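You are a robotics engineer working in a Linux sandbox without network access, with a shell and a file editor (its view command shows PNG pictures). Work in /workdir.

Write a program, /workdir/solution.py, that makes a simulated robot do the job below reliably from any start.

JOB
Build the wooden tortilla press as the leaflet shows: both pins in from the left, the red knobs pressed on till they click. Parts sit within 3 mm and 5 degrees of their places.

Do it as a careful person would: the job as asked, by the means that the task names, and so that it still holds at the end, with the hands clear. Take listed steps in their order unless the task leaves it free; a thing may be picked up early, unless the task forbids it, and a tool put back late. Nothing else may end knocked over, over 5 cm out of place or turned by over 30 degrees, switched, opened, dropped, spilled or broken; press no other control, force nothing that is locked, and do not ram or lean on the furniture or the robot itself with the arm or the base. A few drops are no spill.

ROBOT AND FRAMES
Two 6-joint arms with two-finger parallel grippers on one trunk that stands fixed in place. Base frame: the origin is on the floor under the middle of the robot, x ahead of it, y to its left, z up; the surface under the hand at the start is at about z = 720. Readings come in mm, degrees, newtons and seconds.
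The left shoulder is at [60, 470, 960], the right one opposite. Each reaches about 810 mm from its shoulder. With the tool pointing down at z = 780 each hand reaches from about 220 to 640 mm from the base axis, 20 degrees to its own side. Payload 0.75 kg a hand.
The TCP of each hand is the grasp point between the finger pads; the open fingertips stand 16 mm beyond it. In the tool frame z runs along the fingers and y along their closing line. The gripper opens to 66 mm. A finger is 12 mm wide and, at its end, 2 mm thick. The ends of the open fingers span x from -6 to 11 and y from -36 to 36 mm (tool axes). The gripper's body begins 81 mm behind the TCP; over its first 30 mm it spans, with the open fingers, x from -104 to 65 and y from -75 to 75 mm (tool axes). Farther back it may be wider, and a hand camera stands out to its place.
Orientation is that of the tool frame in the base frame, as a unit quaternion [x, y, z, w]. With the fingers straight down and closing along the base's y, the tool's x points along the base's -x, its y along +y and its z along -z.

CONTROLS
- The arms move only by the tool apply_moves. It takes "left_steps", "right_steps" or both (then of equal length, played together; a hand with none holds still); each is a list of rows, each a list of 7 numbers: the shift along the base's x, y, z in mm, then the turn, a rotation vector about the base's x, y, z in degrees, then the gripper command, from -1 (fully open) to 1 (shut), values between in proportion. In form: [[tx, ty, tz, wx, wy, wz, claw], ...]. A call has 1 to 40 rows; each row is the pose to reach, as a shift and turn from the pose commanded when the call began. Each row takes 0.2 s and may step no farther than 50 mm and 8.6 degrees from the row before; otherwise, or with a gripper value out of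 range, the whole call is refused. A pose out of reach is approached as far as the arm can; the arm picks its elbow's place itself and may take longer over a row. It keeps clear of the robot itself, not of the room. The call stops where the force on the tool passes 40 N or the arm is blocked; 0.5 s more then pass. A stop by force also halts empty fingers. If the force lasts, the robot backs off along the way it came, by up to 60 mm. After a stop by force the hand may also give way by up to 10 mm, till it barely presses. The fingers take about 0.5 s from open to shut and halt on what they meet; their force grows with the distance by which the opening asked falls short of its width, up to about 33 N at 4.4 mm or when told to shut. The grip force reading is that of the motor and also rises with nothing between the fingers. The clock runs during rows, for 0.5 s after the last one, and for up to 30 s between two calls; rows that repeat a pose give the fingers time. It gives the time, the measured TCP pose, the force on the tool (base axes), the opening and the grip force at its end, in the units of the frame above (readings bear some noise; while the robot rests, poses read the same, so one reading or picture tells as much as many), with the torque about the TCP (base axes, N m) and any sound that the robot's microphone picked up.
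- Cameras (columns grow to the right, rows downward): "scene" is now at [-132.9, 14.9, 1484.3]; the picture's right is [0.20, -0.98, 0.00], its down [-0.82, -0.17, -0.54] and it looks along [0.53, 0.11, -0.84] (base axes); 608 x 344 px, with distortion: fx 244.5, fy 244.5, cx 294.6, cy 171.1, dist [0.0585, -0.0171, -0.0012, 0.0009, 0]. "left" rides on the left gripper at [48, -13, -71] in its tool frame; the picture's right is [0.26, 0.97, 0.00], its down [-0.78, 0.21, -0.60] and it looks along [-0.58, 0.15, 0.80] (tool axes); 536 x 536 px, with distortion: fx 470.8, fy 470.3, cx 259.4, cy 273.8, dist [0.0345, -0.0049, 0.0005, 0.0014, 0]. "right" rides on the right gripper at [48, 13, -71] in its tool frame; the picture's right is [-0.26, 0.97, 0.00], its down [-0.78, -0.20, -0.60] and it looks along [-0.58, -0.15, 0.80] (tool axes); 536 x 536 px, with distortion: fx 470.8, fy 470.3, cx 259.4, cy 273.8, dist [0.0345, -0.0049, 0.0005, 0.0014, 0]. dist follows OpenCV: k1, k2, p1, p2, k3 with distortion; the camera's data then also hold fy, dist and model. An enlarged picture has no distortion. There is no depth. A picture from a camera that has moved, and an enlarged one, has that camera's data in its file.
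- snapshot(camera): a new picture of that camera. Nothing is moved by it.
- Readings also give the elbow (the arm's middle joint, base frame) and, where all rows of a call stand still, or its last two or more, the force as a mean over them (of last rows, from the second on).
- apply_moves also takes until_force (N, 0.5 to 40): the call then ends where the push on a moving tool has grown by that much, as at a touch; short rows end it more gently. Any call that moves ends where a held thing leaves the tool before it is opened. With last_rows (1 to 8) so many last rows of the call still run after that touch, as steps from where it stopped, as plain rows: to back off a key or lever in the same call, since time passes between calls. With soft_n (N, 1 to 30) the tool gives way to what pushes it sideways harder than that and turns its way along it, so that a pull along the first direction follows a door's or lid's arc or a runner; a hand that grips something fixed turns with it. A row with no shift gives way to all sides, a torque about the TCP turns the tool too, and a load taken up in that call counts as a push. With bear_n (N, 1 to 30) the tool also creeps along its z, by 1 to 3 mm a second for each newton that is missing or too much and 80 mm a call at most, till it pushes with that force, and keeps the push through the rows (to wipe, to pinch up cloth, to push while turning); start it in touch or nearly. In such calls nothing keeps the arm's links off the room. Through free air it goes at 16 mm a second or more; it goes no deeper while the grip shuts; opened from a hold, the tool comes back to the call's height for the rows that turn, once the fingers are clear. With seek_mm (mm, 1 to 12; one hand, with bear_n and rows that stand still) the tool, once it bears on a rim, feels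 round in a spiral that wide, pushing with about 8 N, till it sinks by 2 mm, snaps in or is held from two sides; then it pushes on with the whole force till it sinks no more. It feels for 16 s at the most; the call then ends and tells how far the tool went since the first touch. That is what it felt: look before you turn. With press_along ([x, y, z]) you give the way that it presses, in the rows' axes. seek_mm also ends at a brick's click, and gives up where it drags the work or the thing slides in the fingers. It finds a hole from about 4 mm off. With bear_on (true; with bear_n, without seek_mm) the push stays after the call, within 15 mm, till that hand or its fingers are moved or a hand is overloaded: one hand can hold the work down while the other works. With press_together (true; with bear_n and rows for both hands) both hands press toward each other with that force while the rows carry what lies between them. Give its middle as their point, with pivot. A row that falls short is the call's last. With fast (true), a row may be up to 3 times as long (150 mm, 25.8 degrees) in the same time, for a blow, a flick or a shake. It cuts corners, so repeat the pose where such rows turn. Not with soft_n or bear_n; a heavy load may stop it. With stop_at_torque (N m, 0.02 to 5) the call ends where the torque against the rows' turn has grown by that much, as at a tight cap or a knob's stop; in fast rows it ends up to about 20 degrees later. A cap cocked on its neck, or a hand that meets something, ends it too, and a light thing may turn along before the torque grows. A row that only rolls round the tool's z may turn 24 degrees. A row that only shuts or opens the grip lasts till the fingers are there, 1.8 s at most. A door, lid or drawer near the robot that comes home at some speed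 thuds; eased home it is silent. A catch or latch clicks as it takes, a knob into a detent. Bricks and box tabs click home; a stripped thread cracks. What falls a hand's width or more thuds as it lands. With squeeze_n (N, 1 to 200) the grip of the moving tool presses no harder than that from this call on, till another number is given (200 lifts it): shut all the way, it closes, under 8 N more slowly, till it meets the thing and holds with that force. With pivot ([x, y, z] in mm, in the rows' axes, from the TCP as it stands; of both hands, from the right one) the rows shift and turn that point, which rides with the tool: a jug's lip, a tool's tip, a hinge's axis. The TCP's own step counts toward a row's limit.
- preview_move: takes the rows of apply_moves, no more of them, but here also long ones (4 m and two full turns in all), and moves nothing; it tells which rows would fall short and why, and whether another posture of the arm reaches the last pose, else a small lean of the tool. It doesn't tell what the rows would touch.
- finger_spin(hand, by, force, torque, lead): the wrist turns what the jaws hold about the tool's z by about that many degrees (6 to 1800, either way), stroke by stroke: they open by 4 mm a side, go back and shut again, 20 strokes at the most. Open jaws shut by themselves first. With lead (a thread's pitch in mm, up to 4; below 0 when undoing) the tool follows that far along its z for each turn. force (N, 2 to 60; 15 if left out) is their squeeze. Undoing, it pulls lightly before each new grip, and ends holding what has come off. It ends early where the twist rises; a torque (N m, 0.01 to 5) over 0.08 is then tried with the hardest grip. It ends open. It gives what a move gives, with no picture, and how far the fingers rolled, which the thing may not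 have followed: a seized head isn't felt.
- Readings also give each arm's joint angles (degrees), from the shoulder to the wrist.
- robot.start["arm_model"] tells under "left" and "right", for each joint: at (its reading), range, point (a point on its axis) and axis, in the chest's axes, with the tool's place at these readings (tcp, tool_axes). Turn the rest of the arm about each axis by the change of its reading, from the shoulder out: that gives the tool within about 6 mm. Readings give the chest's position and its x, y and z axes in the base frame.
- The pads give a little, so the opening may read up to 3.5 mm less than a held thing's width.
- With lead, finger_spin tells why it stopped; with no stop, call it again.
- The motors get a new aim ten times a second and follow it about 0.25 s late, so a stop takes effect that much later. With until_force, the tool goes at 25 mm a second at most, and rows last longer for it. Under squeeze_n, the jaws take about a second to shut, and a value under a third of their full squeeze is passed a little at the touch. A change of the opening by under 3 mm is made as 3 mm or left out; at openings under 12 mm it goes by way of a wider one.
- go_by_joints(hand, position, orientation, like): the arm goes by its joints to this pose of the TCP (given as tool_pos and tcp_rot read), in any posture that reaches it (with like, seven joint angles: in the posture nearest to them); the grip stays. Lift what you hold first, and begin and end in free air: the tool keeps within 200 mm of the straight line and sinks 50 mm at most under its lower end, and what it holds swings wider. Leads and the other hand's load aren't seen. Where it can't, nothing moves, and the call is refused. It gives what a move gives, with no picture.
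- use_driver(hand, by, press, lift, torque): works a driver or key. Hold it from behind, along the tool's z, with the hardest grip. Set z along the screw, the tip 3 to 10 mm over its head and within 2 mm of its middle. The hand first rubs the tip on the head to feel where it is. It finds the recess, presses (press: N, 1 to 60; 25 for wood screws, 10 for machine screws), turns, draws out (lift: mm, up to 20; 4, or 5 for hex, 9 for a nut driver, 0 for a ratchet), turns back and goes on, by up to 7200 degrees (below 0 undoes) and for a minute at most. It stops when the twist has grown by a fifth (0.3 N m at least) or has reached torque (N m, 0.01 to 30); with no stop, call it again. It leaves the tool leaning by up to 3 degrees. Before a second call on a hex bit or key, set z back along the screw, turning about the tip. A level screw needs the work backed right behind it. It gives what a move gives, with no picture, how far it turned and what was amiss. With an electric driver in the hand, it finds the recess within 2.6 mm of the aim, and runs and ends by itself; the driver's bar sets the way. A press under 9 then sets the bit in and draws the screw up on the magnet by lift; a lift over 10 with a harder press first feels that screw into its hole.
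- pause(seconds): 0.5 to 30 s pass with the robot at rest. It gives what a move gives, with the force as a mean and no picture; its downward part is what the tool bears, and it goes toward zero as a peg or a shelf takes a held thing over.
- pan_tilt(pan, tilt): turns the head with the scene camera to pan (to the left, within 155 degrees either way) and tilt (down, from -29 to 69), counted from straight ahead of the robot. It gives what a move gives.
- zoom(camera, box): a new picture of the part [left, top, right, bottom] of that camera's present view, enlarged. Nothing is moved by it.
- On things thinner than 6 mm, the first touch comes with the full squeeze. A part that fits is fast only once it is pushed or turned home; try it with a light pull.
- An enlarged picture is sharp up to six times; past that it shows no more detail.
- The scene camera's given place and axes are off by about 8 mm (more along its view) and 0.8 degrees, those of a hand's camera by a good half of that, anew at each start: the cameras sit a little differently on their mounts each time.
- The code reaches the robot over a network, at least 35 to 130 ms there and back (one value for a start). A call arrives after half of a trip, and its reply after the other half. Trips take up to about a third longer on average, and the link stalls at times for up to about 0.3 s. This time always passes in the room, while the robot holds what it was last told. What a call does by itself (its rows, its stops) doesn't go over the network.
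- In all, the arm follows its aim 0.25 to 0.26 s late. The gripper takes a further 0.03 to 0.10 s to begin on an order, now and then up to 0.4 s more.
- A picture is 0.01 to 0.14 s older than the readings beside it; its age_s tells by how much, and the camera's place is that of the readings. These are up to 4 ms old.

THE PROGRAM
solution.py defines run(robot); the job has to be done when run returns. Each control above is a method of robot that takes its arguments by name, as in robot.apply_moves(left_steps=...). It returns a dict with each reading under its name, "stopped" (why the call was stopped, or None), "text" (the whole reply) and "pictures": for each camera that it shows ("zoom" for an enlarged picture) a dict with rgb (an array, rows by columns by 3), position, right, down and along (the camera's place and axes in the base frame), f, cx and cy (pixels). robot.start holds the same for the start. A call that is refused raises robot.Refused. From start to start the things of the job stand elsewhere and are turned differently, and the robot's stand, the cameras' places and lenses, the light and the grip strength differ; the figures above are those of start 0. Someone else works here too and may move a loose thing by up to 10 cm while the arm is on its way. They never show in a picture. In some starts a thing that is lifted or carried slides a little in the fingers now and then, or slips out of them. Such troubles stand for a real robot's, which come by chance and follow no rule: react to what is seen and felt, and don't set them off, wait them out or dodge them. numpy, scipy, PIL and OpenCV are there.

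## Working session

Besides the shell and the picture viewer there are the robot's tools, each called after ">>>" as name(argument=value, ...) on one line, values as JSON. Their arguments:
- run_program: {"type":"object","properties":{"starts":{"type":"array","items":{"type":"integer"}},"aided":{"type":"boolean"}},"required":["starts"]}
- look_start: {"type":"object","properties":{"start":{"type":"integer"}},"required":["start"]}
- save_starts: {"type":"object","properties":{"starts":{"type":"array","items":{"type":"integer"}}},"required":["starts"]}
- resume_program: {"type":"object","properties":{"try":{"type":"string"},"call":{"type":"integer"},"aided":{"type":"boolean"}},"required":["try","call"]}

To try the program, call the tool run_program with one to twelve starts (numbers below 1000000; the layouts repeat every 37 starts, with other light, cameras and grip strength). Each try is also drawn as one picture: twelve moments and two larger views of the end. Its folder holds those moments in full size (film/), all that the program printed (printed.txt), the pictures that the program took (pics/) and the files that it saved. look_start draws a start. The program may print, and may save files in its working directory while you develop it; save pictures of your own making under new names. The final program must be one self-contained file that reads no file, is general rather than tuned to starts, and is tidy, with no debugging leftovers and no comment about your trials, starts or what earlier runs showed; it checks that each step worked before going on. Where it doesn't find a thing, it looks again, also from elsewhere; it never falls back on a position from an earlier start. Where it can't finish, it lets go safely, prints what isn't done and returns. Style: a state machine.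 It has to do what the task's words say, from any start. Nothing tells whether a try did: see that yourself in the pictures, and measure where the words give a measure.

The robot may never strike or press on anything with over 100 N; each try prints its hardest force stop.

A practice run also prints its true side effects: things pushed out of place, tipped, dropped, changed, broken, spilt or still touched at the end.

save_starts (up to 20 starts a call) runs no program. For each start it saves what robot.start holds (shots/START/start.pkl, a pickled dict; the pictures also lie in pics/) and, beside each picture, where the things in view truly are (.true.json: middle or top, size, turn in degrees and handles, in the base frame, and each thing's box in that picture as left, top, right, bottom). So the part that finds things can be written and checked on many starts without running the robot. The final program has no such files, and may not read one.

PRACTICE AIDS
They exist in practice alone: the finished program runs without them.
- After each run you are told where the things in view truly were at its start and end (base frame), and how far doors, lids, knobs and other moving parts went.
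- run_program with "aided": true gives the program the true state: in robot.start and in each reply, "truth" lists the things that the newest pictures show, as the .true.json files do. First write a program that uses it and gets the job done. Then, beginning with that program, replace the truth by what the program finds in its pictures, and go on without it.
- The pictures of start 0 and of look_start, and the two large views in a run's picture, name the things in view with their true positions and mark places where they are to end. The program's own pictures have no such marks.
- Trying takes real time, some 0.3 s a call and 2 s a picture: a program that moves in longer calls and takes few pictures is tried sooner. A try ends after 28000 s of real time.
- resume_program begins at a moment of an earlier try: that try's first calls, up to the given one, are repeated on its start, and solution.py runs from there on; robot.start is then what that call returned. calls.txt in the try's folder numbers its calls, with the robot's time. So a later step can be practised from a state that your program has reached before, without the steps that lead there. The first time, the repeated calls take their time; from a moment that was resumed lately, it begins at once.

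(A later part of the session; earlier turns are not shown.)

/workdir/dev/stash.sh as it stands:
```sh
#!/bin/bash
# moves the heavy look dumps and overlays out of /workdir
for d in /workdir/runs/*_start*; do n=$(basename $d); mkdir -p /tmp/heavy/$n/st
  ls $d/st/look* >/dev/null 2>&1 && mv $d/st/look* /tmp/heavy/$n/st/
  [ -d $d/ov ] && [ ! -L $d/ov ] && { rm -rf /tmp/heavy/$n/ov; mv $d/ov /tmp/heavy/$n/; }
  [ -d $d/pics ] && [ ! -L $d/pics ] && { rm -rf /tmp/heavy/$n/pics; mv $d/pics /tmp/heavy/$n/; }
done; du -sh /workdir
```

>>> run_program(starts=[81,90,94,96,97,98,99,100,101,102,124,132])

```text
start 81: the program ran to its end; ended at 1551 s after 948 calls; force stops 0; side effects: none; picture: runs/046_start81/film.png
truly, at the start (base frame, mm): hinge block middle [660.0, 365.0, 758.0], turned -16.0 degrees; hinge block middle [569.0, 255.0, 758.0], turned -90.0 degrees; lever post middle [501.0, 255.0, 776.0], turned -90.0 degrees; lever post middle [435.0, 255.0, 776.0], turned -90.0 degrees; press lid middle [535.0, -370.0, 753.0], turned -90.0 degrees; pressure bar middle [488.0, 385.0, 736.0], turned 64.0 degrees; press lever middle [536.0, -235.0, 741.0], turned -90.0 degrees; steel pin middle [575.0, 144.0, 745.0], turned -2.0 degrees; steel pin middle [495.0, 144.0, 745.0], turned -2.0 degrees; red knob middle [575.0, -176.0, 743.0], turned -94.0 degrees; red knob middle [495.0, -176.0, 743.0], turned -93.0 degrees; press base middle [535.0, -40.0, 743.0], turned -90.0 degrees; tortilla press board middle [535.0, -40.0, 733.0], turned -90.0 degrees
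truly, at the end (base frame, mm): hinge block middle [638.0, -9.0, 772.0], turned -90.0 degrees; hinge block middle [638.0, -72.0, 772.0], turned -90.0 degrees; lever post middle [438.0, -68.0, 790.0], turned -90.0 degrees; lever post middle [438.0, -13.0, 790.0], turned -90.0 degrees; press lid middle [552.0, -41.0, 781.0], turned -90.0 degrees; pressure bar middle [527.0, -41.0, 802.0], turned 90.0 degrees; press lever middle [538.0, -42.0, 821.0], turned -91.0 degrees; steel pin middle [437.0, -38.0, 820.0], turned 180.0 degrees; steel pin middle [637.0, -38.0, 784.0], turned -180.0 degrees; red knob middle [437.0, -93.0, 820.0], turned 180.0 degrees; red knob middle [637.0, -93.0, 784.0], turned -180.0 degrees; yellow t-shirt middle [535.0, -582.0, 758.0], its own corners (two of the hem, then the upper outer ends) [[537.0, -655.0, 721.0], [527.0, -594.0, 721.0], [621.0, -527.0, 721.0], [455.0, -636.0, 721.0]], the middle of its top edge [537.0, -502.0, 732.0], 18% lying open
The tortilla press is built.

start 90: the program ran to its end; ended at 1424 s after 875 calls; force stops 0; side effects: none; picture: runs/046_start90/film.png
truly, at the start (base frame, mm): hinge block middle [474.0, 437.0, 758.0], turned -107.0 degrees; hinge block middle [569.0, 305.0, 758.0], turned -90.0 degrees; lever post middle [501.0, 305.0, 776.0], turned -90.0 degrees; lever post middle [435.0, 305.0, 776.0], turned -90.0 degrees; press lid middle [535.0, -320.0, 753.0], turned -90.0 degrees; pressure bar middle [618.0, 454.0, 734.0], turned 142.0 degrees; press lever middle [536.0, -185.0, 741.0], turned -90.0 degrees; steel pin middle [575.0, 194.0, 745.0], turned -1.0 degrees; steel pin middle [495.0, 194.0, 745.0], turned -1.0 degrees; red knob middle [575.0, -126.0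, 743.0], turned -91.0 degrees; red knob middle [495.0, -126.0, 743.0], turned -90.0 degrees; press base middle [535.0, 10.0, 743.0], turned -90.0 degrees; tortilla press board middle [535.0, 10.0, 733.0], turned -90.0 degrees
truly, at the end (base frame, mm): hinge block middle [639.0, -22.0, 772.0], turned -90.0 degrees; hinge block middle [640.0, 41.0, 772.0], turned -90.0 degrees; lever post middle [440.0, 37.0, 790.0], turned -90.0 degrees; lever post middle [440.0, -17.0, 790.0], turned -90.0 degrees; press lid middle [554.0, 9.0, 781.0], turned -90.0 degrees; pressure bar middle [529.0, 10.0, 802.0], turned 90.0 degrees; press lever middle [540.0, 9.0, 821.0], turned -90.0 degrees; steel pin middle [440.0, 13.0, 820.0], turned -180.0 degrees; steel pin middle [639.0, 13.0, 784.0], turned 180.0 degrees; red knob middle [440.0, -42.0, 820.0], turned 180.0 degrees; red knob middle [639.0, -43.0, 784.0], turned 0.0 degrees; yellow t-shirt middle [535.0, -532.0, 758.0], its own corners (two of the hem, then the upper outer ends) [[537.0, -605.0, 721.0], [527.0, -544.0, 721.0], [621.0, -477.0, 721.0], [455.0, -586.0, 721.0]], the middle of its top edge [537.0, -452.0, 732.0], 18% lying open
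The tortilla press is built.

start 94: the program ran to its end; ended at 1407 s after 849 calls; force stops 0; side effects: none; picture: runs/046_start94/film.png
truly, at the start (base frame, mm): hinge block middle [677.0, 376.0, 758.0], turned -69.0 degrees; hinge block middle [619.0, 305.0, 758.0], turned -90.0 degrees; lever post middle [551.0, 305.0, 776.0], turned -90.0 degrees; lever post middle [485.0, 305.0, 776.0], turned -90.0 degrees; press lid middle [585.0, -320.0, 753.0], turned -90.0 degrees; pressure bar middle [585.0, 390.0, 736.0], turned -90.0 degrees; press lever middle [586.0, -185.0, 741.0], turned -90.0 degrees; steel pin middle [625.0, 194.0, 745.0], turned -2.0 degrees; steel pin middle [545.0, 194.0, 745.0], turned -2.0 degrees; red knob middle [625.0, -126.0, 743.0], turned -94.0 degrees; red knob middle [545.0, -126.0, 743.0], turned -93.0 degrees; press base middle [585.0, 10.0, 743.0], turned -90.0 degrees; tortilla press board middle [585.0, 10.0, 733.0], turned -90.0 degrees
truly, at the end (base frame, mm): hinge block middle [686.0, -22.0, 772.0], turned -90.0 degrees; hinge block middle [686.0, 41.0, 772.0], turned -90.0 degrees; lever post middle [486.0, 37.0, 790.0], turned -89.0 degrees; lever post middle [486.0, -19.0, 790.0], turned -90.0 degrees; press lid middle [600.0, 11.0, 781.0], turned -91.0 degrees; pressure bar middle [574.0, 11.0, 802.0], turned -91.0 degrees; press lever middle [587.0, 11.0, 821.0], turned -89.0 degrees; steel pin middle [486.0, 12.0, 820.0], turned -180.0 degrees; steel pin middle [685.0, 12.0, 784.0], turned 0.0 degrees; red knob middle [486.0, -43.0, 820.0], turned -180.0 degrees; red knob middle [685.0, -43.0, 784.0], turned 0.0 degrees; yellow t-shirt middle [585.0, -532.0, 758.0], its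 own corners (two of the hem, then the upper outer ends) [[587.0, -605.0, 721.0], [577.0, -544.0, 721.0], [671.0, -477.0, 721.0], [505.0, -586.0, 721.0]], the middle of its top edge [587.0, -452.0, 732.0], 18% lying open
The tortilla press is built.

start 96: the program ran to its end; ended at 1623 s after 935 calls; force stops 0; side effects: none; picture: runs/046_start96/film.png
truly, at the start (base frame, mm): hinge block middle [697.0, 262.0, 758.0], turned 10.0 degrees; hinge block middle [582.0, 249.0, 758.0], turned 171.0 degrees; lever post middle [551.0, 305.0, 776.0], turned -90.0 degrees; lever post middle [488.0, 271.0, 776.0], turned -112.0 degrees; press lid middle [585.0, -320.0, 753.0], turned -90.0 degrees; pressure bar middle [510.0, 405.0, 736.0], turned 135.0 degrees; press lever middle [586.0, -185.0, 741.0], turned -90.0 degrees; steel pin middle [625.0, 194.0, 745.0], turned -2.0 degrees; steel pin middle [545.0, 194.0, 745.0], turned -2.0 degrees; red knob middle [625.0, -126.0, 743.0], turned -94.0 degrees; red knob middle [545.0, -126.0, 743.0], turned -93.0 degrees; press base middle [585.0, 10.0, 743.0], turned -90.0 degrees
truly, at the end (base frame, mm): hinge block middle [687.0, -22.0, 772.0], turned -90.0 degrees; hinge block middle [688.0, 40.0, 772.0], turned 90.0 degrees; lever post middle [488.0, 37.0, 790.0], turned -90.0 degrees; lever post middle [487.0, -18.0, 790.0], turned -91.0 degrees; press lid middle [602.0, 10.0, 781.0], turned -90.0 degrees; pressure bar middle [577.0, 10.0, 802.0], turned 89.0 degrees; press lever middle [588.0, 10.0, 821.0], turned -90.0 degrees; steel pin middle [487.0, 12.0, 820.0], turned -180.0 degrees; steel pin middle [687.0, 12.0, 784.0], turned 180.0 degrees; red knob middle [488.0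, -43.0, 820.0], turned -180.0 degrees; red knob middle [687.0, -44.0, 784.0], turned 180.0 degrees; yellow t-shirt middle [585.0, -532.0, 758.0], its own corners (two of the hem, then the upper outer ends) [[587.0, -605.0, 721.0], [577.0, -544.0, 721.0], [671.0, -477.0, 721.0], [505.0, -586.0, 721.0]], the middle of its top edge [587.0, -452.0, 732.0], 18% lying open
The tortilla press is built.

start 97: the program ran to its end; ended at 1447 s after 863 calls; force stops 0; side effects: none; picture: runs/046_start97/film.png
truly, at the start (base frame, mm): hinge block middle [647.0, 325.0, 758.0], turned 37.0 degrees; hinge block middle [569.0, 255.0, 758.0], turned -90.0 degrees; lever post middle [501.0, 255.0, 776.0], turned -90.0 degrees; lever post middle [435.0, 255.0, 776.0], turned -90.0 degrees; press lid middle [536.0, -370.0, 753.0], turned -90.0 degrees; pressure bar middle [496.0, 374.0, 736.0], turned 142.0 degrees; press lever middle [536.0, -235.0, 741.0], turned -90.0 degrees; steel pin middle [575.0, 144.0, 745.0], turned -2.0 degrees; steel pin middle [495.0, 144.0, 745.0], turned -2.0 degrees; red knob middle [575.0, -175.0, 743.0], turned -94.0 degrees; red knob middle [495.0, -175.0, 743.0], turned -93.0 degrees; press base middle [535.0, -40.0, 743.0], turned -90.0 degrees; tortilla press board middle [535.0, -40.0, 733.0], turned -90.0 degrees
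truly, at the end (base frame, mm): hinge block middle [639.0, -8.0, 772.0], turned -90.0 degrees; hinge block middle [639.0, -71.0, 772.0], turned -90.0 degrees; lever post middle [439.0, -67.0, 790.0], turned -90.0 degrees; lever post middle [439.0, -12.0, 790.0], turned -91.0 degrees; press lid middle [553.0, -41.0, 781.0], turned -90.0 degrees; pressure bar middle [528.0, -41.0, 802.0], turned 90.0 degrees; press lever middle [539.0, -40.0, 821.0], turned -90.0 degrees; steel pin middle [439.0, -36.0, 820.0], turned 180.0 degrees; steel pin middle [638.0, -37.0, 784.0], turned 0.0 degrees; red knob middle [438.0, -92.0, 820.0], turned 180.0 degrees; red knob middle [638.0, -93.0, 784.0], turned 0.0 degrees; yellow t-shirt middle [535.0, -582.0, 758.0], its own corners (two of the hem, then the upper outer ends) [[537.0, -655.0, 721.0], [527.0, -594.0, 721.0], [621.0, -527.0, 721.0], [455.0, -636.0, 721.0]], the middle of its top edge [537.0, -502.0, 732.0], 18% lying open
The tortilla press is built.

start 98: the program ran to its end; ended at 1565 s after 885 calls; force stops 0; side effects: none; picture: runs/046_start98/film.png
truly, at the start (base frame, mm): hinge block middle [709.0, 337.0, 736.0], turned -78.0 degrees; hinge block middle [569.0, 255.0, 758.0], turned -90.0 degrees; lever post middle [501.0, 255.0, 776.0], turned -90.0 degrees; lever post middle [435.0, 255.0, 776.0], turned -90.0 degrees; press lid middle [536.0, -370.0, 753.0], turned -90.0 degrees; pressure bar middle [434.0, 330.0, 736.0], turned -116.0 degrees; press lever middle [536.0, -235.0, 741.0], turned -90.0 degrees; steel pin middle [575.0, 144.0, 745.0], turned -2.0 degrees; steel pin middle [495.0, 144.0, 745.0], turned -2.0 degrees; red knob middle [575.0, -175.0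, 743.0], turned -90.0 degrees; red knob middle [495.0, -175.0, 743.0], turned -90.0 degrees; press base middle [535.0, -40.0, 743.0], turned -90.0 degrees; tortilla press board middle [535.0, -40.0, 733.0], turned -90.0 degrees
truly, at the end (base frame, mm): hinge block middle [638.0, -9.0, 772.0], turned -90.0 degrees; hinge block middle [638.0, -72.0, 772.0], turned -90.0 degrees; lever post middle [438.0, -13.0, 790.0], turned -90.0 degrees; lever post middle [438.0, -68.0, 790.0], turned -90.0 degrees; press lid middle [552.0, -41.0, 781.0], turned -90.0 degrees; pressure bar middle [527.0, -42.0, 802.0], turned 90.0 degrees; press lever middle [539.0, -40.0, 821.0], turned -90.0 degrees; steel pin middle [438.0, -38.0, 820.0], turned 180.0 degrees; steel pin middle [637.0, -38.0, 784.0], turned 0.0 degrees; red knob middle [438.0, -93.0, 820.0], turned 180.0 degrees; red knob middle [637.0, -93.0, 784.0], turned -180.0 degrees; yellow t-shirt middle [535.0, -582.0, 758.0], its own corners (two of the hem, then the upper outer ends) [[537.0, -655.0, 721.0], [527.0, -594.0, 721.0], [621.0, -527.0, 721.0], [455.0, -636.0, 721.0]], the middle of its top edge [537.0, -502.0, 732.0], 18% lying open
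mate (lever pin): the pin has shifted in the fingers
The tortilla press is built.

start 99: the program ran to its end; ended at 1694 s after 1023 calls; force stops 0; side effects: none; picture: runs/046_start99/film.png
truly, at the start (base frame, mm): hinge block middle [634.0, 428.0, 758.0], turned 138.0 degrees; hinge block middle [619.0, 305.0, 758.0], turned -90.0 degrees; lever post middle [551.0, 305.0, 776.0], turned -90.0 degrees; lever post middle [486.0, 238.0, 776.0], turned 178.0 degrees; press lid middle [586.0, -320.0, 753.0], turned -90.0 degrees; pressure bar middle [499.0, 422.0, 736.0], turned 173.0 degrees; press lever middle [586.0, -185.0, 741.0], turned -90.0 degrees; steel pin middle [625.0, 194.0, 745.0], turned -2.0 degrees; steel pin middle [545.0, 194.0, 745.0], turned -2.0 degrees; red knob middle [545.0, -125.0, 743.0], turned -93.0 degrees; press base middle [585.0, 10.0, 743.0], turned -90.0 degrees; tortilla press board middle [585.0, 10.0, 733.0], turned -90.0 degrees; yellow t-shirt middle [585.0, -532.0, 758.0], its own corners (two of the hem, then the upper outer ends) [[587.0, -605.0, 721.0], [577.0, -544.0, 721.0], [671.0, -477.0, 721.0], [505.0, -586.0, 721.0]], the middle of its top edge [587.0, -452.0, 732.0], 18% lying open
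truly, at the end (base frame, mm): hinge block middle [686.0, -22.0, 772.0], turned 90.0 degrees; hinge block middle [686.0, 41.0, 772.0], turned -90.0 degrees; lever post middle [487.0, 37.0, 790.0], turned -89.0 degrees; lever post middle [487.0, -19.0, 790.0], turned 91.0 degrees; press lid middle [601.0, 11.0, 781.0], turned -91.0 degrees; pressure bar middle [575.0, 11.0, 802.0], turned 89.0 degrees; press lever middle [587.0, 9.0, 821.0], turned -90.0 degrees; steel pin middle [486.0, 12.0, 820.0], turned -179.0 degrees; steel pin middle [686.0, 12.0, 784.0], turned 0.0 degrees; red knob middle [487.0, -44.0, 820.0], turned -179.0 degrees; red knob middle [686.0, -43.0, 784.0], turned 0.0 degrees; yellow t-shirt middle [585.0, -532.0, 758.0], its own corners (two of the hem, then the upper outer ends) [[587.0, -605.0, 721.0], [577.0, -544.0, 721.0], [671.0, -477.0, 721.0], [505.0, -586.0, 721.0]], the middle of its top edge [587.0, -452.0, 732.0], 18% lying open
The tortilla press is built.

start 100: the program ran to its end; ended at 1680 s after 983 calls; force stops 0; side effects: none; picture: runs/046_start100/film.png
truly, at the start (base frame, mm): hinge block middle [616.0, 425.0, 758.0], turned 70.0 degrees; hinge block middle [619.0, 305.0, 758.0], turned -90.0 degrees; lever post middle [493.0, 248.0, 776.0], turned -98.0 degrees; lever post middle [485.0, 305.0, 776.0], turned -90.0 degrees; press lid middle [585.0, -320.0, 753.0], turned -90.0 degrees; pressure bar middle [510.0, 425.0, 736.0], turned -100.0 degrees; press lever middle [586.0, -185.0, 741.0], turned -90.0 degrees; steel pin middle [625.0, 194.0, 745.0], turned -2.0 degrees; steel pin middle [545.0, 194.0, 745.0], turned -2.0 degrees; red knob middle [625.0, -126.0, 743.0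], turned -94.0 degrees; red knob middle [545.0, -126.0, 743.0], turned -93.0 degrees; press base middle [585.0, 10.0, 743.0], turned -90.0 degrees; tortilla press board middle [585.0, 10.0, 733.0], turned -90.0 degrees
truly, at the end (base frame, mm): hinge block middle [688.0, -22.0, 772.0], turned -90.0 degrees; hinge block middle [687.0, 41.0, 772.0], turned -90.0 degrees; lever post middle [488.0, 37.0, 790.0], turned -91.0 degrees; lever post middle [488.0, -19.0, 790.0], turned -90.0 degrees; press lid middle [602.0, 9.0, 781.0], turned -90.0 degrees; pressure bar middle [577.0, 9.0, 802.0], turned -89.0 degrees; press lever middle [587.0, 10.0, 821.0], turned -90.0 degrees; steel pin middle [487.0, 12.0, 820.0], turned 179.0 degrees; steel pin middle [687.0, 12.0, 784.0], turned 0.0 degrees; red knob middle [487.0, -43.0, 820.0], turned 179.0 degrees; red knob middle [687.0, -43.0, 784.0], turned 1.0 degrees; yellow t-shirt middle [585.0, -532.0, 758.0], its own corners (two of the hem, then the upper outer ends) [[587.0, -605.0, 721.0], [577.0, -544.0, 721.0], [671.0, -477.0, 721.0], [505.0, -586.0, 721.0]], the middle of its top edge [587.0, -452.0, 732.0], 18% lying open
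The tortilla press is built.

start 101: the program ran to its end; ended at 1379 s after 803 calls; force stops 0; side effects: none; picture: runs/046_start101/film.png
truly, at the start (base frame, mm): hinge block middle [719.0, 281.0, 736.0], turned 63.0 degrees; hinge block middle [569.0, 255.0, 758.0], turned -90.0 degrees; lever post middle [501.0, 255.0, 776.0], turned -90.0 degrees; lever post middle [446.0, 217.0, 776.0], turned 17.0 degrees; press lid middle [535.0, -370.0, 753.0], turned -90.0 degrees; pressure bar middle [443.0, 394.0, 735.0], turned -155.0 degrees; press lever middle [536.0, -235.0, 741.0], turned -90.0 degrees; steel pin middle [575.0, 144.0, 745.0], turned -1.0 degrees; steel pin middle [495.0, 144.0, 745.0], turned -1.0 degrees; red knob middle [575.0, -176.0, 743.0], turned -91.0 degrees; red knob middle [495.0, -175.0, 743.0], turned -90.0 degrees; press base middle [535.0, -40.0, 743.0], turned -90.0 degrees; tortilla press board middle [535.0, -40.0, 733.0], turned -90.0 degrees
truly, at the end (base frame, mm): hinge block middle [636.0, -8.0, 772.0], turned 90.0 degrees; hinge block middle [637.0, -71.0, 772.0], turned -90.0 degrees; lever post middle [437.0, -13.0, 790.0], turned -90.0 degrees; lever post middle [437.0, -68.0, 790.0], turned -90.0 degrees; press lid middle [551.0, -40.0, 781.0], turned -90.0 degrees; pressure bar middle [525.0, -40.0, 802.0], turned 90.0 degrees; press lever middle [538.0, -41.0, 821.0], turned -90.0 degrees; steel pin middle [437.0, -38.0, 820.0], turned -180.0 degrees; steel pin middle [636.0, -36.0, 784.0], turned -180.0 degrees; red knob middle [437.0, -93.0, 820.0], turned -180.0 degrees; red knob middle [636.0, -92.0, 784.0], turned 1.0 degrees; yellow t-shirt middle [535.0, -582.0,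 758.0], its own corners (two of the hem, then the upper outer ends) [[537.0, -655.0, 721.0], [527.0, -594.0, 721.0], [621.0, -527.0, 721.0], [455.0, -636.0, 721.0]], the middle of its top edge [537.0, -502.0, 732.0], 18% lying open
The tortilla press is built.

start 102: the program ran to its end; ended at 1178 s after 731 calls; force stops 0; side effects: none; picture: runs/046_start102/film.png
truly, at the start (base frame, mm): hinge block middle [685.0, 337.0, 749.0], turned 24.0 degrees; hinge block middle [569.0, 255.0, 758.0], turned -90.0 degrees; lever post middle [501.0, 255.0, 776.0], turned -90.0 degrees; lever post middle [439.0, 221.0, 776.0], turned 39.0 degrees; press lid middle [535.0, -370.0, 753.0], turned -90.0 degrees; pressure bar middle [602.0, 323.0, 736.0], turned 57.0 degrees; press lever middle [536.0, -235.0, 741.0], turned -90.0 degrees; steel pin middle [575.0, 144.0, 745.0], turned -2.0 degrees; steel pin middle [495.0, 144.0, 745.0], turned -2.0 degrees; red knob middle [575.0, -176.0, 743.0], turned -94.0 degrees; red knob middle [495.0, -176.0, 743.0], turned -93.0 degrees; press base middle [535.0, -40.0, 743.0], turned -90.0 degrees; tortilla press board middle [535.0, -40.0, 733.0], turned -90.0 degrees
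truly, at the end (base frame, mm): hinge block middle [638.0, -9.0, 772.0], turned -90.0 degrees; hinge block middle [638.0, -72.0, 772.0], turned -90.0 degrees; lever post middle [439.0, -68.0, 790.0], turned -90.0 degrees; lever post middle [439.0, -13.0, 790.0], turned -90.0 degrees; press lid middle [553.0, -41.0, 781.0], turned -89.0 degrees; pressure bar middle [527.0, -41.0, 802.0], turned 90.0 degrees; press lever middle [538.0, -42.0, 821.0], turned -91.0 degrees; steel pin middle [438.0, -38.0, 820.0], turned 180.0 degrees; steel pin middle [637.0, -37.0, 784.0], turned 0.0 degrees; red knob middle [438.0, -94.0, 820.0], turned 180.0 degrees; red knob middle [638.0, -93.0, 784.0], turned 0.0 degrees; yellow t-shirt middle [535.0, -582.0, 758.0], its own corners (two of the hem, then the upper outer ends) [[537.0, -655.0, 721.0], [527.0, -594.0, 721.0], [621.0, -527.0, 721.0], [455.0, -636.0, 721.0]], the middle of its top edge [537.0, -502.0, 732.0], 18% lying open
The tortilla press is built.

start 124: the program ran to its end; ended at 1737 s after 998 calls; force stops 0; side effects: none; picture: runs/046_start124/film.png
truly, at the start (base frame, mm): hinge block middle [698.0, 364.0, 758.0], turned 85.0 degrees; hinge block middle [619.0, 305.0, 758.0], turned -90.0 degrees; lever post middle [551.0, 305.0, 776.0], turned -90.0 degrees; lever post middle [486.0, 237.0, 776.0], turned -15.0 degrees; press lid middle [585.0, -320.0, 753.0], turned -90.0 degrees; pressure bar middle [575.0, 418.0, 736.0], turned -144.0 degrees; press lever middle [586.0, -185.0, 741.0], turned -90.0 degrees; steel pin middle [625.0, 194.0, 745.0], turned -2.0 degrees; steel pin middle [545.0, 194.0, 745.0], turned -2.0 degrees; red knob middle [625.0, -126.0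, 743.0], turned -94.0 degrees; red knob middle [545.0, -126.0, 743.0], turned -93.0 degrees; press base middle [585.0, 10.0, 743.0], turned -90.0 degrees; tortilla press board middle [585.0, 10.0, 733.0], turned -90.0 degrees
truly, at the end (base frame, mm): hinge block middle [687.0, -21.0, 772.0], turned 90.0 degrees; hinge block middle [687.0, 42.0, 772.0], turned -90.0 degrees; lever post middle [488.0, 37.0, 790.0], turned -90.0 degrees; lever post middle [488.0, -17.0, 790.0], turned -90.0 degrees; press lid middle [602.0, 11.0, 781.0], turned -90.0 degrees; pressure bar middle [577.0, 11.0, 802.0], turned -90.0 degrees; press lever middle [589.0, 10.0, 821.0], turned -90.0 degrees; steel pin middle [488.0, 13.0, 820.0], turned 180.0 degrees; steel pin middle [687.0, 13.0, 784.0], turned 0.0 degrees; red knob middle [488.0, -43.0, 820.0], turned 180.0 degrees; red knob middle [687.0, -42.0, 784.0], turned 0.0 degrees; yellow t-shirt middle [585.0, -532.0, 758.0], its own corners (two of the hem, then the upper outer ends) [[587.0, -605.0, 721.0], [577.0, -544.0, 721.0], [671.0, -477.0, 721.0], [505.0, -586.0, 721.0]], the middle of its top edge [587.0, -452.0, 732.0], 18% lying open
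The tortilla press is built.

start 132: the program ran to its end; ended at 1674 s after 1026 calls; force stops 0; side effects: none; picture: runs/046_start132/film.png
truly, at the start (base frame, mm): hinge block middle [678.0, 350.0, 758.0], turned -40.0 degrees; hinge block middle [486.0, 246.0, 758.0], turned -154.0 degrees; lever post middle [551.0, 305.0, 776.0], turned -90.0 degrees; lever post middle [485.0, 305.0, 776.0], turned -90.0 degrees; press lid middle [585.0, -320.0, 753.0], turned -90.0 degrees; pressure bar middle [639.0, 448.0, 735.0], turned 62.0 degrees; press lever middle [586.0, -185.0, 741.0], turned -90.0 degrees; steel pin middle [625.0, 194.0, 745.0], turned -1.0 degrees; steel pin middle [545.0, 194.0, 745.0], turned -1.0 degrees; red knob middle [625.0, -126.0, 743.0], turned -91.0 degrees; red knob middle [545.0, -126.0, 743.0], turned -90.0 degrees; press base middle [585.0, 10.0, 743.0], turned -90.0 degrees; tortilla press board middle [585.0, 10.0, 733.0], turned -90.0 degrees
truly, at the end (base frame, mm): hinge block middle [686.0, -23.0, 772.0], turned -90.0 degrees; hinge block middle [686.0, 40.0, 772.0], turned 89.0 degrees; lever post middle [487.0, 37.0, 790.0], turned -89.0 degrees; lever post middle [486.0, -19.0, 790.0], turned -90.0 degrees; press lid middle [602.0, 9.0, 781.0], turned -90.0 degrees; pressure bar middle [576.0, 10.0, 802.0], turned 89.0 degrees; press lever middle [588.0, 10.0, 821.0], turned -89.0 degrees; steel pin middle [486.0, 12.0, 820.0], turned -179.0 degrees; steel pin middle [685.0, 12.0, 784.0], turned 0.0 degrees; red knob middle [487.0, -43.0, 820.0], turned -179.0 degrees; red knob middle [685.0, -44.0, 784.0], turned 6.0 degrees; yellow t-shirt middle [585.0, -532.0, 758.0], its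 own corners (two of the hem, then the upper outer ends) [[587.0, -605.0, 721.0], [577.0, -544.0, 721.0], [671.0, -477.0, 721.0], [505.0, -586.0, 721.0]], the middle of its top edge [587.0, -452.0, 732.0], 18% lying open
The tortilla press is built.
```

```bash
cd /workdir; dev/stash.sh; cmp solution.py dev/final_046.py && echo same; ls runs/046_start132 runs/046_start132/film; for s in 81 90 94 96 97 98 99 100 101 102 124 132; do echo "$s: $(cat runs/046_start$s/printed.txt | tr '\n' '|' | cut -c1-260)"; done; head -3 runs/046_start132/calls.txt; grep -il "thud\|left the tool" runs/046_start*/calls.txt
python3 - <<'EOF'
import numpy as np
# order: blockR, blockL, postR, postL, lid, bar, lever, hinge pin, lever pin, hinge knob, lever knob
E={81:((535,-40),[(638,-72,772),(638,-9,772),(438,-68,790),(438,-13,790),(552,-41,781),(527,-41,802),(538,-42,821),(637,-38,784),(437,-38,820),(637,-93,784),(437,-93,820)]),
90:((535,10),[(639,-22,772),(640,41,772),(440,-17,790),(440,37,790),(554,9,781),(529,10,802),(540,9,821),(639,13,784),(440,13,820),(639,-43,784),(440,-42,820)]),
94:((585,10),[(686,-22,772),(686,41,772),(486,-19,790),(486,37,790),(600,11,781),(574,11,802),(587,11,821),(685,12,784),(486,12,820),(685,-43,784),(486,-43,820)]),
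96:((585,10),[(687,-22,772),(688,40,772),(487,-18,790),(488,37,790),(602,10,781),(577,10,802),(588,10,821),(687,12,784),(487,12,820),(687,-44,784),(488,-43,820)]),
97:((535,-40),[(639,-71,772),(639,-8,772),(439,-67,790),(439,-12,790),(553,-41,781),(528,-41,802),(539,-40,821),(638,-37,784),(439,-36,820),(638,-93,784),(438,-92,820)]),
98:((535,-40),[(638,-72,772),(638,-9,772),(438,-68,790),(438,-13,790),(552,-41,781),(527,-42,802),(539,-40,821),(637,-38,784),(438,-38,820),(637,-93,784),(438,-93,820)]),
99:((585,10),[(686,-22,772),(686,41,772),(487,-19,790),(487,37,790),(601,11,781),(575,11,802),(587,9,821),(686,12,784),(486,12,820),(686,-43,784),(487,-44,820)]),
100:((585,10),[(688,-22,772),(687,41,772),(488,-19,790),(488,37,790),(602,9,781),(577,9,802),(587,10,821),(687,12,784),(487,12,820),(687,-43,784),(487,-43,820)]),
101:((535,-40),[(637,-71,772),(636,-8,772),(437,-68,790),(437,-13,790),(551,-40,781),(525,-40,802),(538,-41,821),(636,-36,784),(437,-38,820),(636,-92,784),(437,-93,820)]),
102:((535,-40),[(638,-72,772),(638,-9,772),(439,-68,790),(439,-13,790),(553,-41,781),(527,-41,802),(538,-42,821),(637,-37,784),(438,-38,820),(638,-93,784),(438,-94,820)]),
124:((585,10),[(687,-21,772),(687,42,772),(488,-17,790),(488,37,790),(602,11,781),(577,11,802),(589,10,821),(687,13,784),(488,13,820),(687,-42,784),(488,-43,820)]),
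132:((585,10),[(686,-23,772),(686,40,772),(486,-19,790),(487,37,790),(602,9,781),(576,10,802),(588,10,821),(685,12,784),(486,12,820),(685,-44,784),(487,-43,820)])}
N=np.array([(685,-21.5,772),(685,41.5,772),(485,-17.5,790),(485,37.5,790),(601,10,781),(576,10,802),(586,10,821),(685,12.3,784),(485,12.3,820.5),(685,-43.3,784),(485,-43.3,820.5)])-(585,10,0)
names='bR bL pR pL lid bar lever hpin lpin hknob lknob'.split()
for s,(b,P) in E.items():
    d=np.array(P)-(*b,0)-N; sh=d[:4].mean(0); r=np.linalg.norm(d-sh,axis=1); a=np.linalg.norm(d,axis=1)
    print(s,'base shift',sh.round(1),'worst vs base %.1f %s'%(r.max(),names[r.argmax()]),'worst vs room %.1f %s'%(a.max(),names[a.argmax()]))
EOF
```

```text
1.3G	/workdir
same
runs/046_start132:
calls.txt
film
film.png
printed.txt
solution.py

runs/046_start132/film:
00_0s.png
01_59s.png
02_118s.png
03_184s.png
04_267s.png
05_371s.png
06_540s.png
07_746s.png
08_1048s.png
09_1238s.png
10_1452s.png
11_1674s.png
81: The tortilla press is built.|
90: The tortilla press is built.|
94: The tortilla press is built.|
96: The tortilla press is built.|
97: The tortilla press is built.|
98: mate (lever pin): the pin has shifted in the fingers|The tortilla press is built.|
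99: The tortilla press is built.|
100: The tortilla press is built.|
101: The tortilla press is built.|
102: The tortilla press is built.|
124: The tortilla press is built.|
132: The tortilla press is built.|
1 0.8 s go_by_joints
2 1.5 s go_by_joints
3 5.7 s apply_moves
81 base shift [ 3.  -0.5  0. ] worst vs base 2.1 lid worst vs room 3.0 bR
90 base shift [ 4.8 -0.2  0. ] worst vs base 1.9 lid worst vs room 5.2 lknob
94 base shift [ 1.  -0.8  0. ] worst vs base 3.5 bar worst vs room 2.2 bar
96 base shift [ 2.5 -0.8  0. ] worst vs base 1.7 lid worst vs room 3.4 bL
97 base shift [4.  0.5 0. ] worst vs base 2.5 lid worst vs room 4.4 lpin
98 base shift [ 3.  -0.5  0. ] worst vs base 2.5 bar worst vs room 3.1 lpin
99 base shift [ 1.5 -0.8  0. ] worst vs base 3.1 bar worst vs room 2.5 pR
100 base shift [ 2.8 -0.8  0. ] worst vs base 1.9 lever worst vs room 3.4 pR
101 base shift [1.8 0.  0. ] worst vs base 2.8 bar worst vs room 2.2 lever
102 base shift [ 3.5 -0.5  0. ] worst vs base 2.5 bar worst vs room 4.0 pR
124 base shift [2.5 0.2 0. ] worst vs base 1.7 lid worst vs room 3.1 lpin
132 base shift [ 1.2 -1.2  0. ] worst vs base 1.8 lknob worst vs room 2.1 lknob
```

View /workdir/runs/046_start132/film.png

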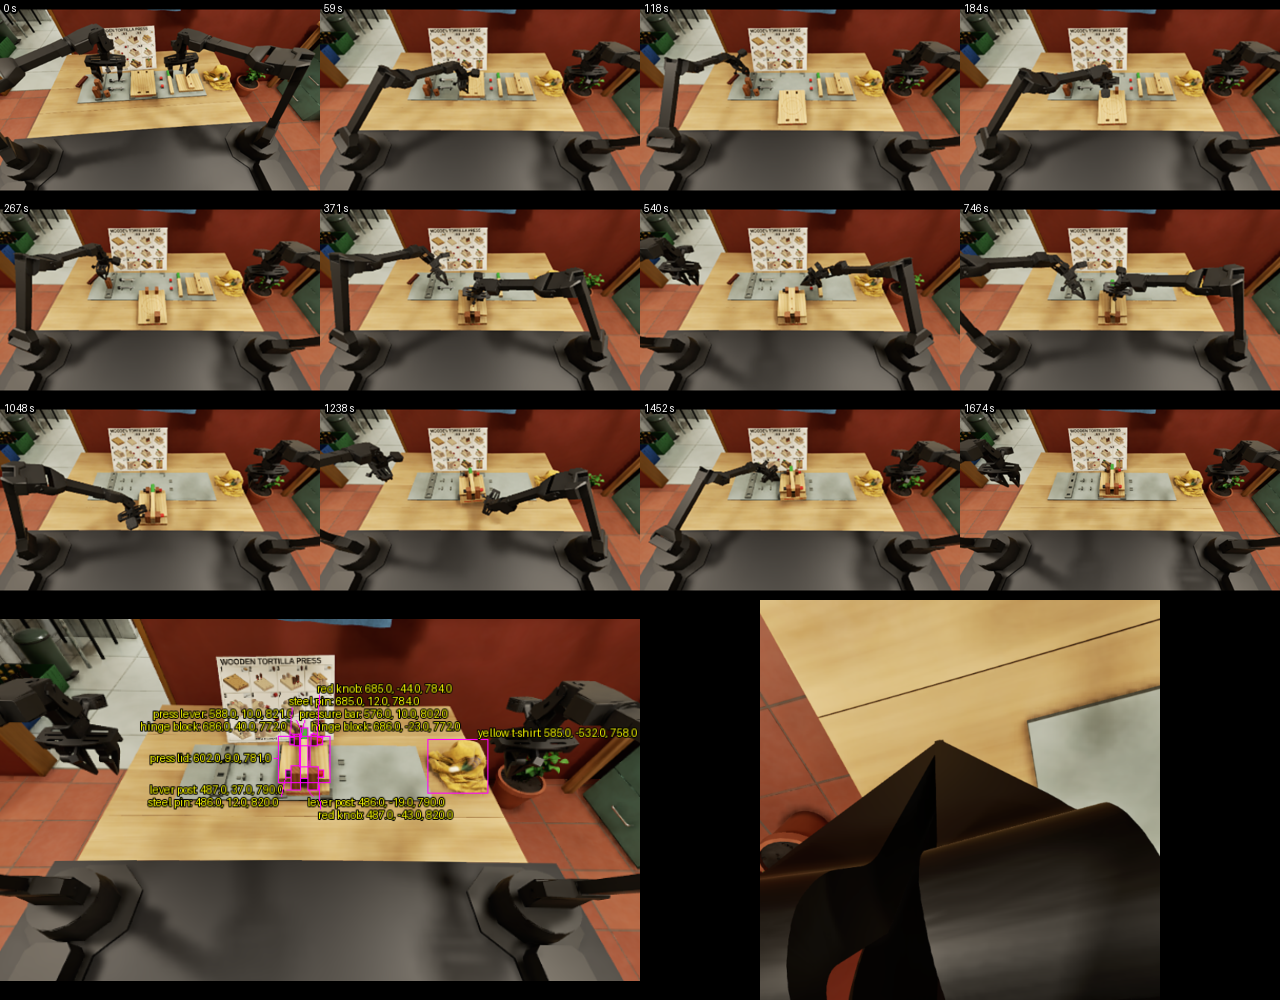

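```bash
cd /workdir/dev; cat sol.py | head -40; cat t_end.py; sed -n 60,150p ../src/b_shapes.py
```

```text
"loads the sections of the solution as one module"
import glob,sys,json,cv2,pickle,os,time
_src=''.join(open(f).read() for f in sorted(glob.glob('/workdir/src/[a-y]_*.py')))
if '\nclass Job' not in _src: _src+='\nclass Job: pass\n'
_dev=open('/workdir/src/z_dev.py').read();_src+=_dev[:_dev.index('_call = Rig.call')]+_dev[_dev.index('def _overlay'):_dev.index('def _montage')]
open('/tmp/_sol.py','w').write(_src)
exec(compile(_src,'/tmp/_sol.py','exec'),globals())
np.set_printoptions(precision=2,suppress=True,linewidth=170)
overlay=_overlay
def load_pic(f):
    j=json.load(open(f[:-4]+'.json'));im=cv2.imread(f)[:,:,::-1].copy()
    if 'dist' in j: im=cv2.undistort(im,np.array([[j['f'],0,j['cx']],[0,j.get('fy',j['f']),j['cy']],[0,0,1]]),np.array(j['dist'],float),None,np.array([[j['f'],0,j['cx']],[0,j['f'],j['cy']],[0,0,1]]))
    j['rgb']=im;return j
def save(f,ims,cols=None):
    if not isinstance(ims,list): ims=[ims]
    cols=cols or len(ims);h=max(i.shape[0] for i in ims);w=max(i.shape[1] for i in ims)
    M=np.zeros((h*((len(ims)+cols-1)//cols),w*cols,3),np.uint8)
    for k,i in enumerate(ims): M[k//cols*h:k//cols*h+i.shape[0],k%cols*w:k%cols*w+i.shape[1]]=i
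    cv2.imwrite(f,M[:,:,::-1])
def dots(im,uv,c=(0,0,255)):
    for u in uv: cv2.circle(im,(int(round(u[0]*16)),int(round(u[1]*16))),12,c,-1,cv2.LINE_AA,4)
def rundir(n): return glob.glob('/workdir/runs/%03d_%s'%(int(str(n).split('_')[0]),'start'+str(n).split('_')[1] if '_' in str(n) else '*'))[0]
def heavy(n): return '/tmp/heavy/'+os.path.basename(rundir(n))
def dumps(n,tag): return sorted(glob.glob(rundir(n)+'/st/*%s.pkl'%tag)+glob.glob(heavy(n)+'/st/*%s.pkl'%tag),key=os.path.basename)
def state(n,tag): return pickle.load(open(dumps(n,tag)[0],'rb'))
def log(n): return [json.loads(l) for l in open(rundir(n)+'/log.jsonl')]
SHAPES['heap']=SHAPES['shirt']
"t_end.py RUN.. : believed offsets of all parts from their places after the last look"
from sol import *
for d in [d for r in sys.argv[1:] for d in sorted(glob.glob('/workdir/runs/%s_*'%r))]:
    run='%d_%s'%(int(os.path.basename(d)[:3]),d.split('start')[1]); f=[f for f in dumps(run,'') if '/look' in f][-1]
    j,views,bodies,aa,k,_=pickle.load(open(f,'rb')); j.rig.look(views,bodies)
    out=[]
    for s,p in j.placed.items():
        m=SHAPES[p.kind].middle; e=carry(p.local,m)-m-s.place
        out.append('%s(%.1f %.1f %.1f)'%(''.join(w[0] for w in s.name.split())+s.kind[1],*e))
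    print(run,*out,'base(%.1f %.1f %.1f)'%tuple(j.base.local[:3,3]-28*Z))
        axis = unit(b - a).round()
        self.line(a, b, radius=radius).line(b, a, radius=radius)
        for end, normal, wanted in zip((a, b), (-axis, axis), rims):
            if wanted:
                self.ring(end, normal, radius, rim=True)
        across, angles = np.roll(np.abs(axis), 1), np.arange(12) * np.pi / 6
        around = np.outer(np.cos(angles), across) + np.outer(np.sin(angles), np.cross(axis, across))
        return self.solid([*(a + radius * around), *(b + radius * around)], [*around, axis, -axis], 0.1 * radius)

    def wedge(self, tip, root):
        """The solid between two quadrangles, with its edges at the tip and along the sides."""
        tip, root = np.array(tip, float), np.array(root, float)
        corners = np.vstack([tip, root])
        faces = unit(np.cross(np.roll(tip, -1, axis=0) - tip, root - tip))
        faces *= np.sign(np.sum(faces * (tip - corners.mean(axis=0)), axis=1))[:, None]
        for i in range(4):
            self.line(tip[i], root[i], faces[i - 1], faces[i]).line(tip[i], tip[(i + 1) % 4], faces[i], Z)
        return self.solid(corners, [*faces, Z, -Z])

    def finish(self):
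        rows = np.array(self.rows, float).reshape(-1, 14)
        self.points, self.tangents, self.face1, self.face2 = np.split(rows[:, :12], 4, axis=1)
        self.radii, self.ridges = rows[:, 12], rows[:, 13] > 0
        self.outward = self.face1 + self.face2
        self.skin = np.vstack([(self.points + unit(self.outward) * self.radii[:, None])[::2], self.corners])
        self.middle = (self.skin.min(axis=0) + self.skin.max(axis=0)) / 2
        self.size = length(self.skin - self.middle).max()
        return self

    def contour(self, eye):
        """Where the edges appear from a viewpoint, and which of them face it."""
        sight = unit(eye - self.points)
        facing1, facing2 = np.sum(sight * self.face1, axis=1), np.sum(sight * self.face2, axis=1)
        offset = unit(np.cross(self.tangents, sight))
        offset *= np.where(np.sum(offset * self.outward, axis=1) < 0, -1, 1)[:, None]
        inner = (facing1 > 0) & (facing2 > 0)
        offset[inner] = unit(self.outward[inner])
        facing = ~self.outward.any(axis=1) | (np.maximum(facing1, facing2) > 0.1)
        return self.points + offset * self.radii[:, None], facing

    def hides(self, eye, points, margin=0.0):
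        """Which points are hidden from the viewpoint by the solids, grown by a margin."""
        hidden, rays = np.zeros(len(points), bool), eye - points
        for normals, bounds, centre, size, radius in self.solids:
            share = np.clip(np.sum((centre - points) * rays, axis=1) / np.sum(rays * rays, axis=1), 0, 1)
            near = np.flatnonzero(length(points + share[:, None] * rays - centre) < size + margin)
            if len(near):
                rate = rays[near] @ normals.T
                rate[np.abs(rate) < 1e-9] = 1e-9
                cross = (bounds + margin - 0.1 - 0.45 * radius - points[near] @ normals.T) / rate
                enter, leave = np.where(rate < 0, cross, 0).max(axis=1), np.where(rate > 0, cross, 1).min(axis=1)
                hidden[near] |= leave.clip(max=1) > enter.clip(min=0)
        return hidden

    def cast(self, origins, rays):
        """How far along each ray the first solid begins."""
        origins, rays = np.broadcast_arrays(origins, rays)
        depth = np.full(len(rays), np.inf)
        for normals, bounds, centre, size, _ in self.solids:
            near = np.flatnonzero(length(np.cross(rays, centre - origins)) < size)
            rate = rays[near] @ normals.T
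            rate[np.abs(rate) < 1e-9] = 1e-9
            cross = (bounds - origins[near] @ normals.T) / rate
            enter, leave = np.where(rate < 0, cross, -np.inf).max(axis=1), np.where(rate > 0, cross, np.inf).min(axis=1)
            hit = (enter < leave) & (enter > 0)
            depth[near[hit]] = np.minimum(depth[near[hit]], enter[hit])
        return depth

    def gap(self, points):
        """About how far the nearest of the points is from the solids; below zero if it is inside."""
        if not len(points):
            return np.inf
        return min((points @ normals.T - bounds).max(axis=1).min() for normals, bounds, *_ in self.solids)


# The board's origin lies on its top under the middle of the base, and the base's in the middle of its own top.
TABLE_Z, BOARD_THICKNESS, BASE_THICKNESS, BRACKET_HEIGHT, TENON = 720.0, 9.0, 28.0, 8.0, 14.0
BRACKET_END = 91.0
FAR_MORTISE, NEAR_MORTISE = np.array([100.0, 31.5, 0.0]), np.array([-100.0, 27.5, 0.0])
BLOCK_HOLE, POST_HOLE, LID_HOLE, LEVER_HOLE = 28.2 * Z, 64.5 * Z, np.array([84.2, 0, 28.2]), -101.0 * X
PIN_LENGTH, PIN_HEAD, PIN_PLAY, KNOB_LENGTH = 98.0, 14.0, 2.0, 19.0
PIN_THROUGH = 12.0  # a pin that is no farther than this from home has its full shaft in all three holes
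FINGERTIP, WIDE_OPEN = np.array([2.8, 0.0, 16.0]), 66.0
STOCK = {"lid": [(0.7, -330.3, 0)], "lever": [(1, -195, 12)], "knob": [(40, -125.5, 14), (-40, -125.5, 14)],
         "post": [(-100, 295, 14), (-34, 295, 14)], "block": [(34, 295, 14), (100, 295, 14)], "bar": [],
         "pin": [(40, 226, 16), (-40, 226, 16)]}


def board_shape():
    shape = Shape(5.0).box((-135, -430, -BOARD_THICKNESS), (135, 430, 0), without=[-Z])
    shape.box((-125, 273, 0), (125, 317, 12), without=[-Z])
```

```bash
cd /workdir; for s in 95 38 67 46 55; do echo "== $s"; grep -E "placed (lid|pressure bar) |===== (true_up|report)" runs/045_start$s/dev.txt | sed 's/  */ /g; s/\[ /[/g' | cut -c1-90 | awk '!seen[$3 $4 $5 $6 $7 $8]++' ; done; sed -n '/^def touching/,$p' src/g_grasps.py; grep -n "POKES\|FLATS" -A1 src/g_grasps.py | head -20
```

```text
== 95
 248 412 placed lid [15.5 -0.2 -0. ] [0. -0.1 -0.2] misfit [0.3 0.1 0.3]
 418 713 placed pressure bar [-10.5 -0.2 45.8] [0.2 0.6 0.8] misfit [0.5 0.9 1.1]
 447 789 placed pressure bar [-10.6 -0.2 45.8] [0.3 0.4 0.8] misfit [0.5 0.7 1. ]
 477 887 placed pressure bar [-10.6 -0.2 45.9] [0.3 0.4 0.8] misfit [0.5 0.6 1. ]
 996 1849 ===== true_up lever knob 1 cpu 582
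 996 1849 placed lid [14. 0.5 0.1] [-0. -0.1 -0.3] misfit [0.7 2.1 0.3]
 996 1849 placed pressure bar [-10.8 0.7 45.4] [1.4 0.6 0. ] misfit [0.2 0.3 1.5]
1000 1849 ===== report lever knob 1 cpu 585
1000 1849 placed lid [14.6 0.5 -0. ] [0.1 -0.1 -0.2] misfit [-0. 1. 0.3]
1000 1849 placed pressure bar [-10.3 0.7 45.2] [-0.1 0. 0.1] misfit [0. 0.4 0.1]
== 38
 252 405 placed lid [16.2 -1.2 -0. ] [-0. -0. 0.6] misfit [0.5 0.3 0.6]
 465 746 placed pressure bar [-9.5 -1.9 44.9] [0.1 0.3 0.9] misfit [-0.2 0.6 0.9]
 495 829 placed pressure bar [-9.5 -1.9 44.8] [0.2 0.2 1. ] misfit [-0.3 0.6 1. ]
 968 1725 ===== true_up lever knob 1 cpu 518
 968 1725 placed lid [14.6 -1.8 0.1] [0.1 -0.1 0.7] misfit [0. 1.4 0.7]
 968 1725 placed pressure bar [-10.1 -2.5 45.2] [0.2 0.2 1. ] misfit [-0.1 0.6 1. ]
 987 1754 ===== true_up lever knob 2 cpu 523
 987 1754 placed lid [14.6 -1.4 0. ] [0.1 -0.1 0.5] misfit [0.1 1.1 0.5]
 987 1754 placed pressure bar [-10.4 -1.3 45.2] [-0.2 0. 1.2] misfit [0. 0.4 1.2]
 992 1760 ===== report lever knob 1 cpu 525
 992 1760 placed lid [14.7 -1.4 -0. ] [0. -0.1 0.5] misfit [-0. 1.1 0.6]
 992 1760 placed pressure bar [-10.3 -1.2 45.2] [-0. 0. 0.9] misfit [0. 0.5 0.9]
== 67
 299 453 placed lid [14.9 0.7 -0.4] [-0. -0.1 -0.2] misfit [0.3 1.5 0.3]
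 481 785 placed pressure bar [-9.9 0.1 44.8] [-1.2 0.3 -0.3] misfit [-0.3 0.8 1.3]
 509 861 placed pressure bar [-10. 0. 44.8] [-1. 0.2 -0.3] misfit [-0.3 0.6 1.1]
 538 948 placed pressure bar [-10.1 -0. 44.9] [-0.7 0.1 -0.3] misfit [-0.2 0.6 0.8]
1128 2004 ===== true_up lever knob 1 cpu 619
1128 2004 placed lid [14.1 -0.8 -0.1] [-0.1 -0.1 -0.2] misfit [-0.3 1.3 0.3]
1128 2004 placed pressure bar [-11.2 -0.9 45.4] [-2.1 0.5 -0.1] misfit [0.3 0.3 2.1]
1132 2004 ===== report lever knob 1 cpu 621
1132 2004 placed lid [14.5 -0.6 -0. ] [-0.1 -0.1 -0.2] misfit [-0. 1.4 0.3]
1132 2004 placed pressure bar [-10.2 0.5 45.2] [0.2 0. -1. ] misfit [0.1 1.1 1. ]
== 46
 293 444 placed lid [16. -0.2 -0.1] [-0. -0.1 -0.2] misfit [0.5 0.3 0.2]
 495 775 placed pressure bar [-9.3 0.4 45.6] [-0.2 0.6 -0.3] misfit [0.6 0.7 0.7]
 525 855 placed pressure bar [-9.3 0.3 45.6] [0.1 0.3 -0.2] misfit [0.6 0.7 0.3]
1109 1875 ===== true_up lever knob 1 cpu 540
1109 1875 placed lid [14.5 -1.8 0. ] [-0. -0.1 1. ] misfit [0. 1.3 1. ]
1109 1875 placed pressure bar [-9.5 -2.4 45. ] [1.2 0.2 1. ] misfit [-0.2 1.1 1.6]
1129 1901 ===== true_up lever knob 2 cpu 544
1129 1901 placed lid [14.8 -1.7 -0. ] [0.1 -0.1 0.8] misfit [0. 0.9 0.8]
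1129 1901 placed pressure bar [-9.9 -2.4 45.2] [-0.3 0. 0.9] misfit [0. 0.6 1. ]
1152 1938 ===== true_up lever knob 3 cpu 550
1152 1938 placed lid [15.5 -0.4 -0. ] [0. -0.2 0.2] misfit [0.1 0.2 0.3]
1152 1938 placed pressure bar [-9.6 -0.7 45.2] [-0. -0. 0.6] misfit [0.1 0.3 0.6]
1157 1944 ===== report lever knob 1 cpu 553
1157 1944 placed lid [15.4 -0.4 -0. ] [0. -0.2 0.2] misfit [-0. 0.3 0.3]
1157 1944 placed pressure bar [-9.5 -0.3 45.2] [0.1 -0. 1. ] misfit [0.1 0.3 1. ]
== 55
 267 428 placed lid [14.9 0.4 -0.2] [0. -0.1 -0.3] misfit [0.3 0.9 0.4]
 447 743 placed pressure bar [-8.5 0.2 45.8] [-0.3 0.6 -0.3] misfit [0.6 0.3 0.8]
 880 1543 ===== true_up lever knob 1 cpu 461
 880 1543 placed lid [14.1 -0.5 0.1] [-0.1 -0. 0.2] misfit [-0.4 1.2 0.2]
 880 1543 placed pressure bar [-8.8 0.1 45.9] [-2. 0.3 -1.4] misfit [0.6 2.3 2.5]
 898 1574 ===== true_up lever knob 2 cpu 467
 898 1574 placed lid [14.4 -0.2 0. ] [0.1 -0.1 0.2] misfit [-0. 1.1 0.2]
 898 1574 placed pressure bar [-10.2 0.2 44.9] [-0.2 0. -0.8] misfit [-0.3 0.8 0.8]
 903 1583 ===== report lever knob 1 cpu 470
 903 1583 placed lid [14.5 -0.7 0. ] [-0. -0.1 0. ] misfit [0. 1.1 0.1]
 903 1583 placed pressure bar [-10.1 0.4 45.2] [-0. 0. -1.2] misfit [0. 1.2 1.2]
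def touching(rig, arm, body, point, way, ahead, keep_off, rotations):
    """A tool pose in which shut fingers touch a body near a point, ready to push along `way` and go on by `ahead`."""
    hand, target = empty_hand(arm.name, 0), Cluster([(body.kind, body.pose)])
    tools, options, best = [arm.tool for arm in rig.arms], [], (np.inf, None)
    clutter, fixed = rig.clutter(tools, keep_off, body), rig.clutter([*tools, body])
    for rotation in rotations:
        T = shifted(rotation, point - carry(rotation, FINGERTIP))
        if (square := rotation[:3, 2] @ way) > -0.13 and (strain := arm.strain(T)) < np.inf:
            options.append(((strain + arm.strain(shifted(T, ahead))) / 2 + 4 * (1 - square), T))
    for cost, T in sorted(options, key=lambda option: option[0]):
        if cost >= best[0]:
            break
        back = 0.0
        while back < 15 and (gap := target.clearance(hand, shifted(T, -back * way))) < -0.2:
            back -= gap
        T = shifted(T, -back * way)
        onward = [fixed.clearance(hand, shifted(T, ahead * k / 5)) for k in range(1, 6) if ahead.any()]
        room = min([clutter.clearance(hand, T), *onward])
        if back < 15 and room > 0.5 and clutter.clearance(hand, shifted(T, -6 * way)) > -1:
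            best = min(best, (cost + back / 4 + 0.6 * max(8 - room, 0), T), key=lambda option: option[0])
    if best[1] is None:
        raise Trouble(f"the {arm.name} fingers cannot get at the {body.kind}")
    return best[1]
26:POKES = [pointing(heading, lean, roll)
27-         for heading in range(0, 360, 15) for lean in (10, 14, 18, 24, 32, 45, 58) for roll in range(0, 360, 15)]
28:FLATS = {side: [turned(-lean * Y, -23 * side * X) @ pointing(0, 0, roll)
29-                for lean in range(0, 50, 5) for roll in (0, 180)] for side in SIDES.values()}
```

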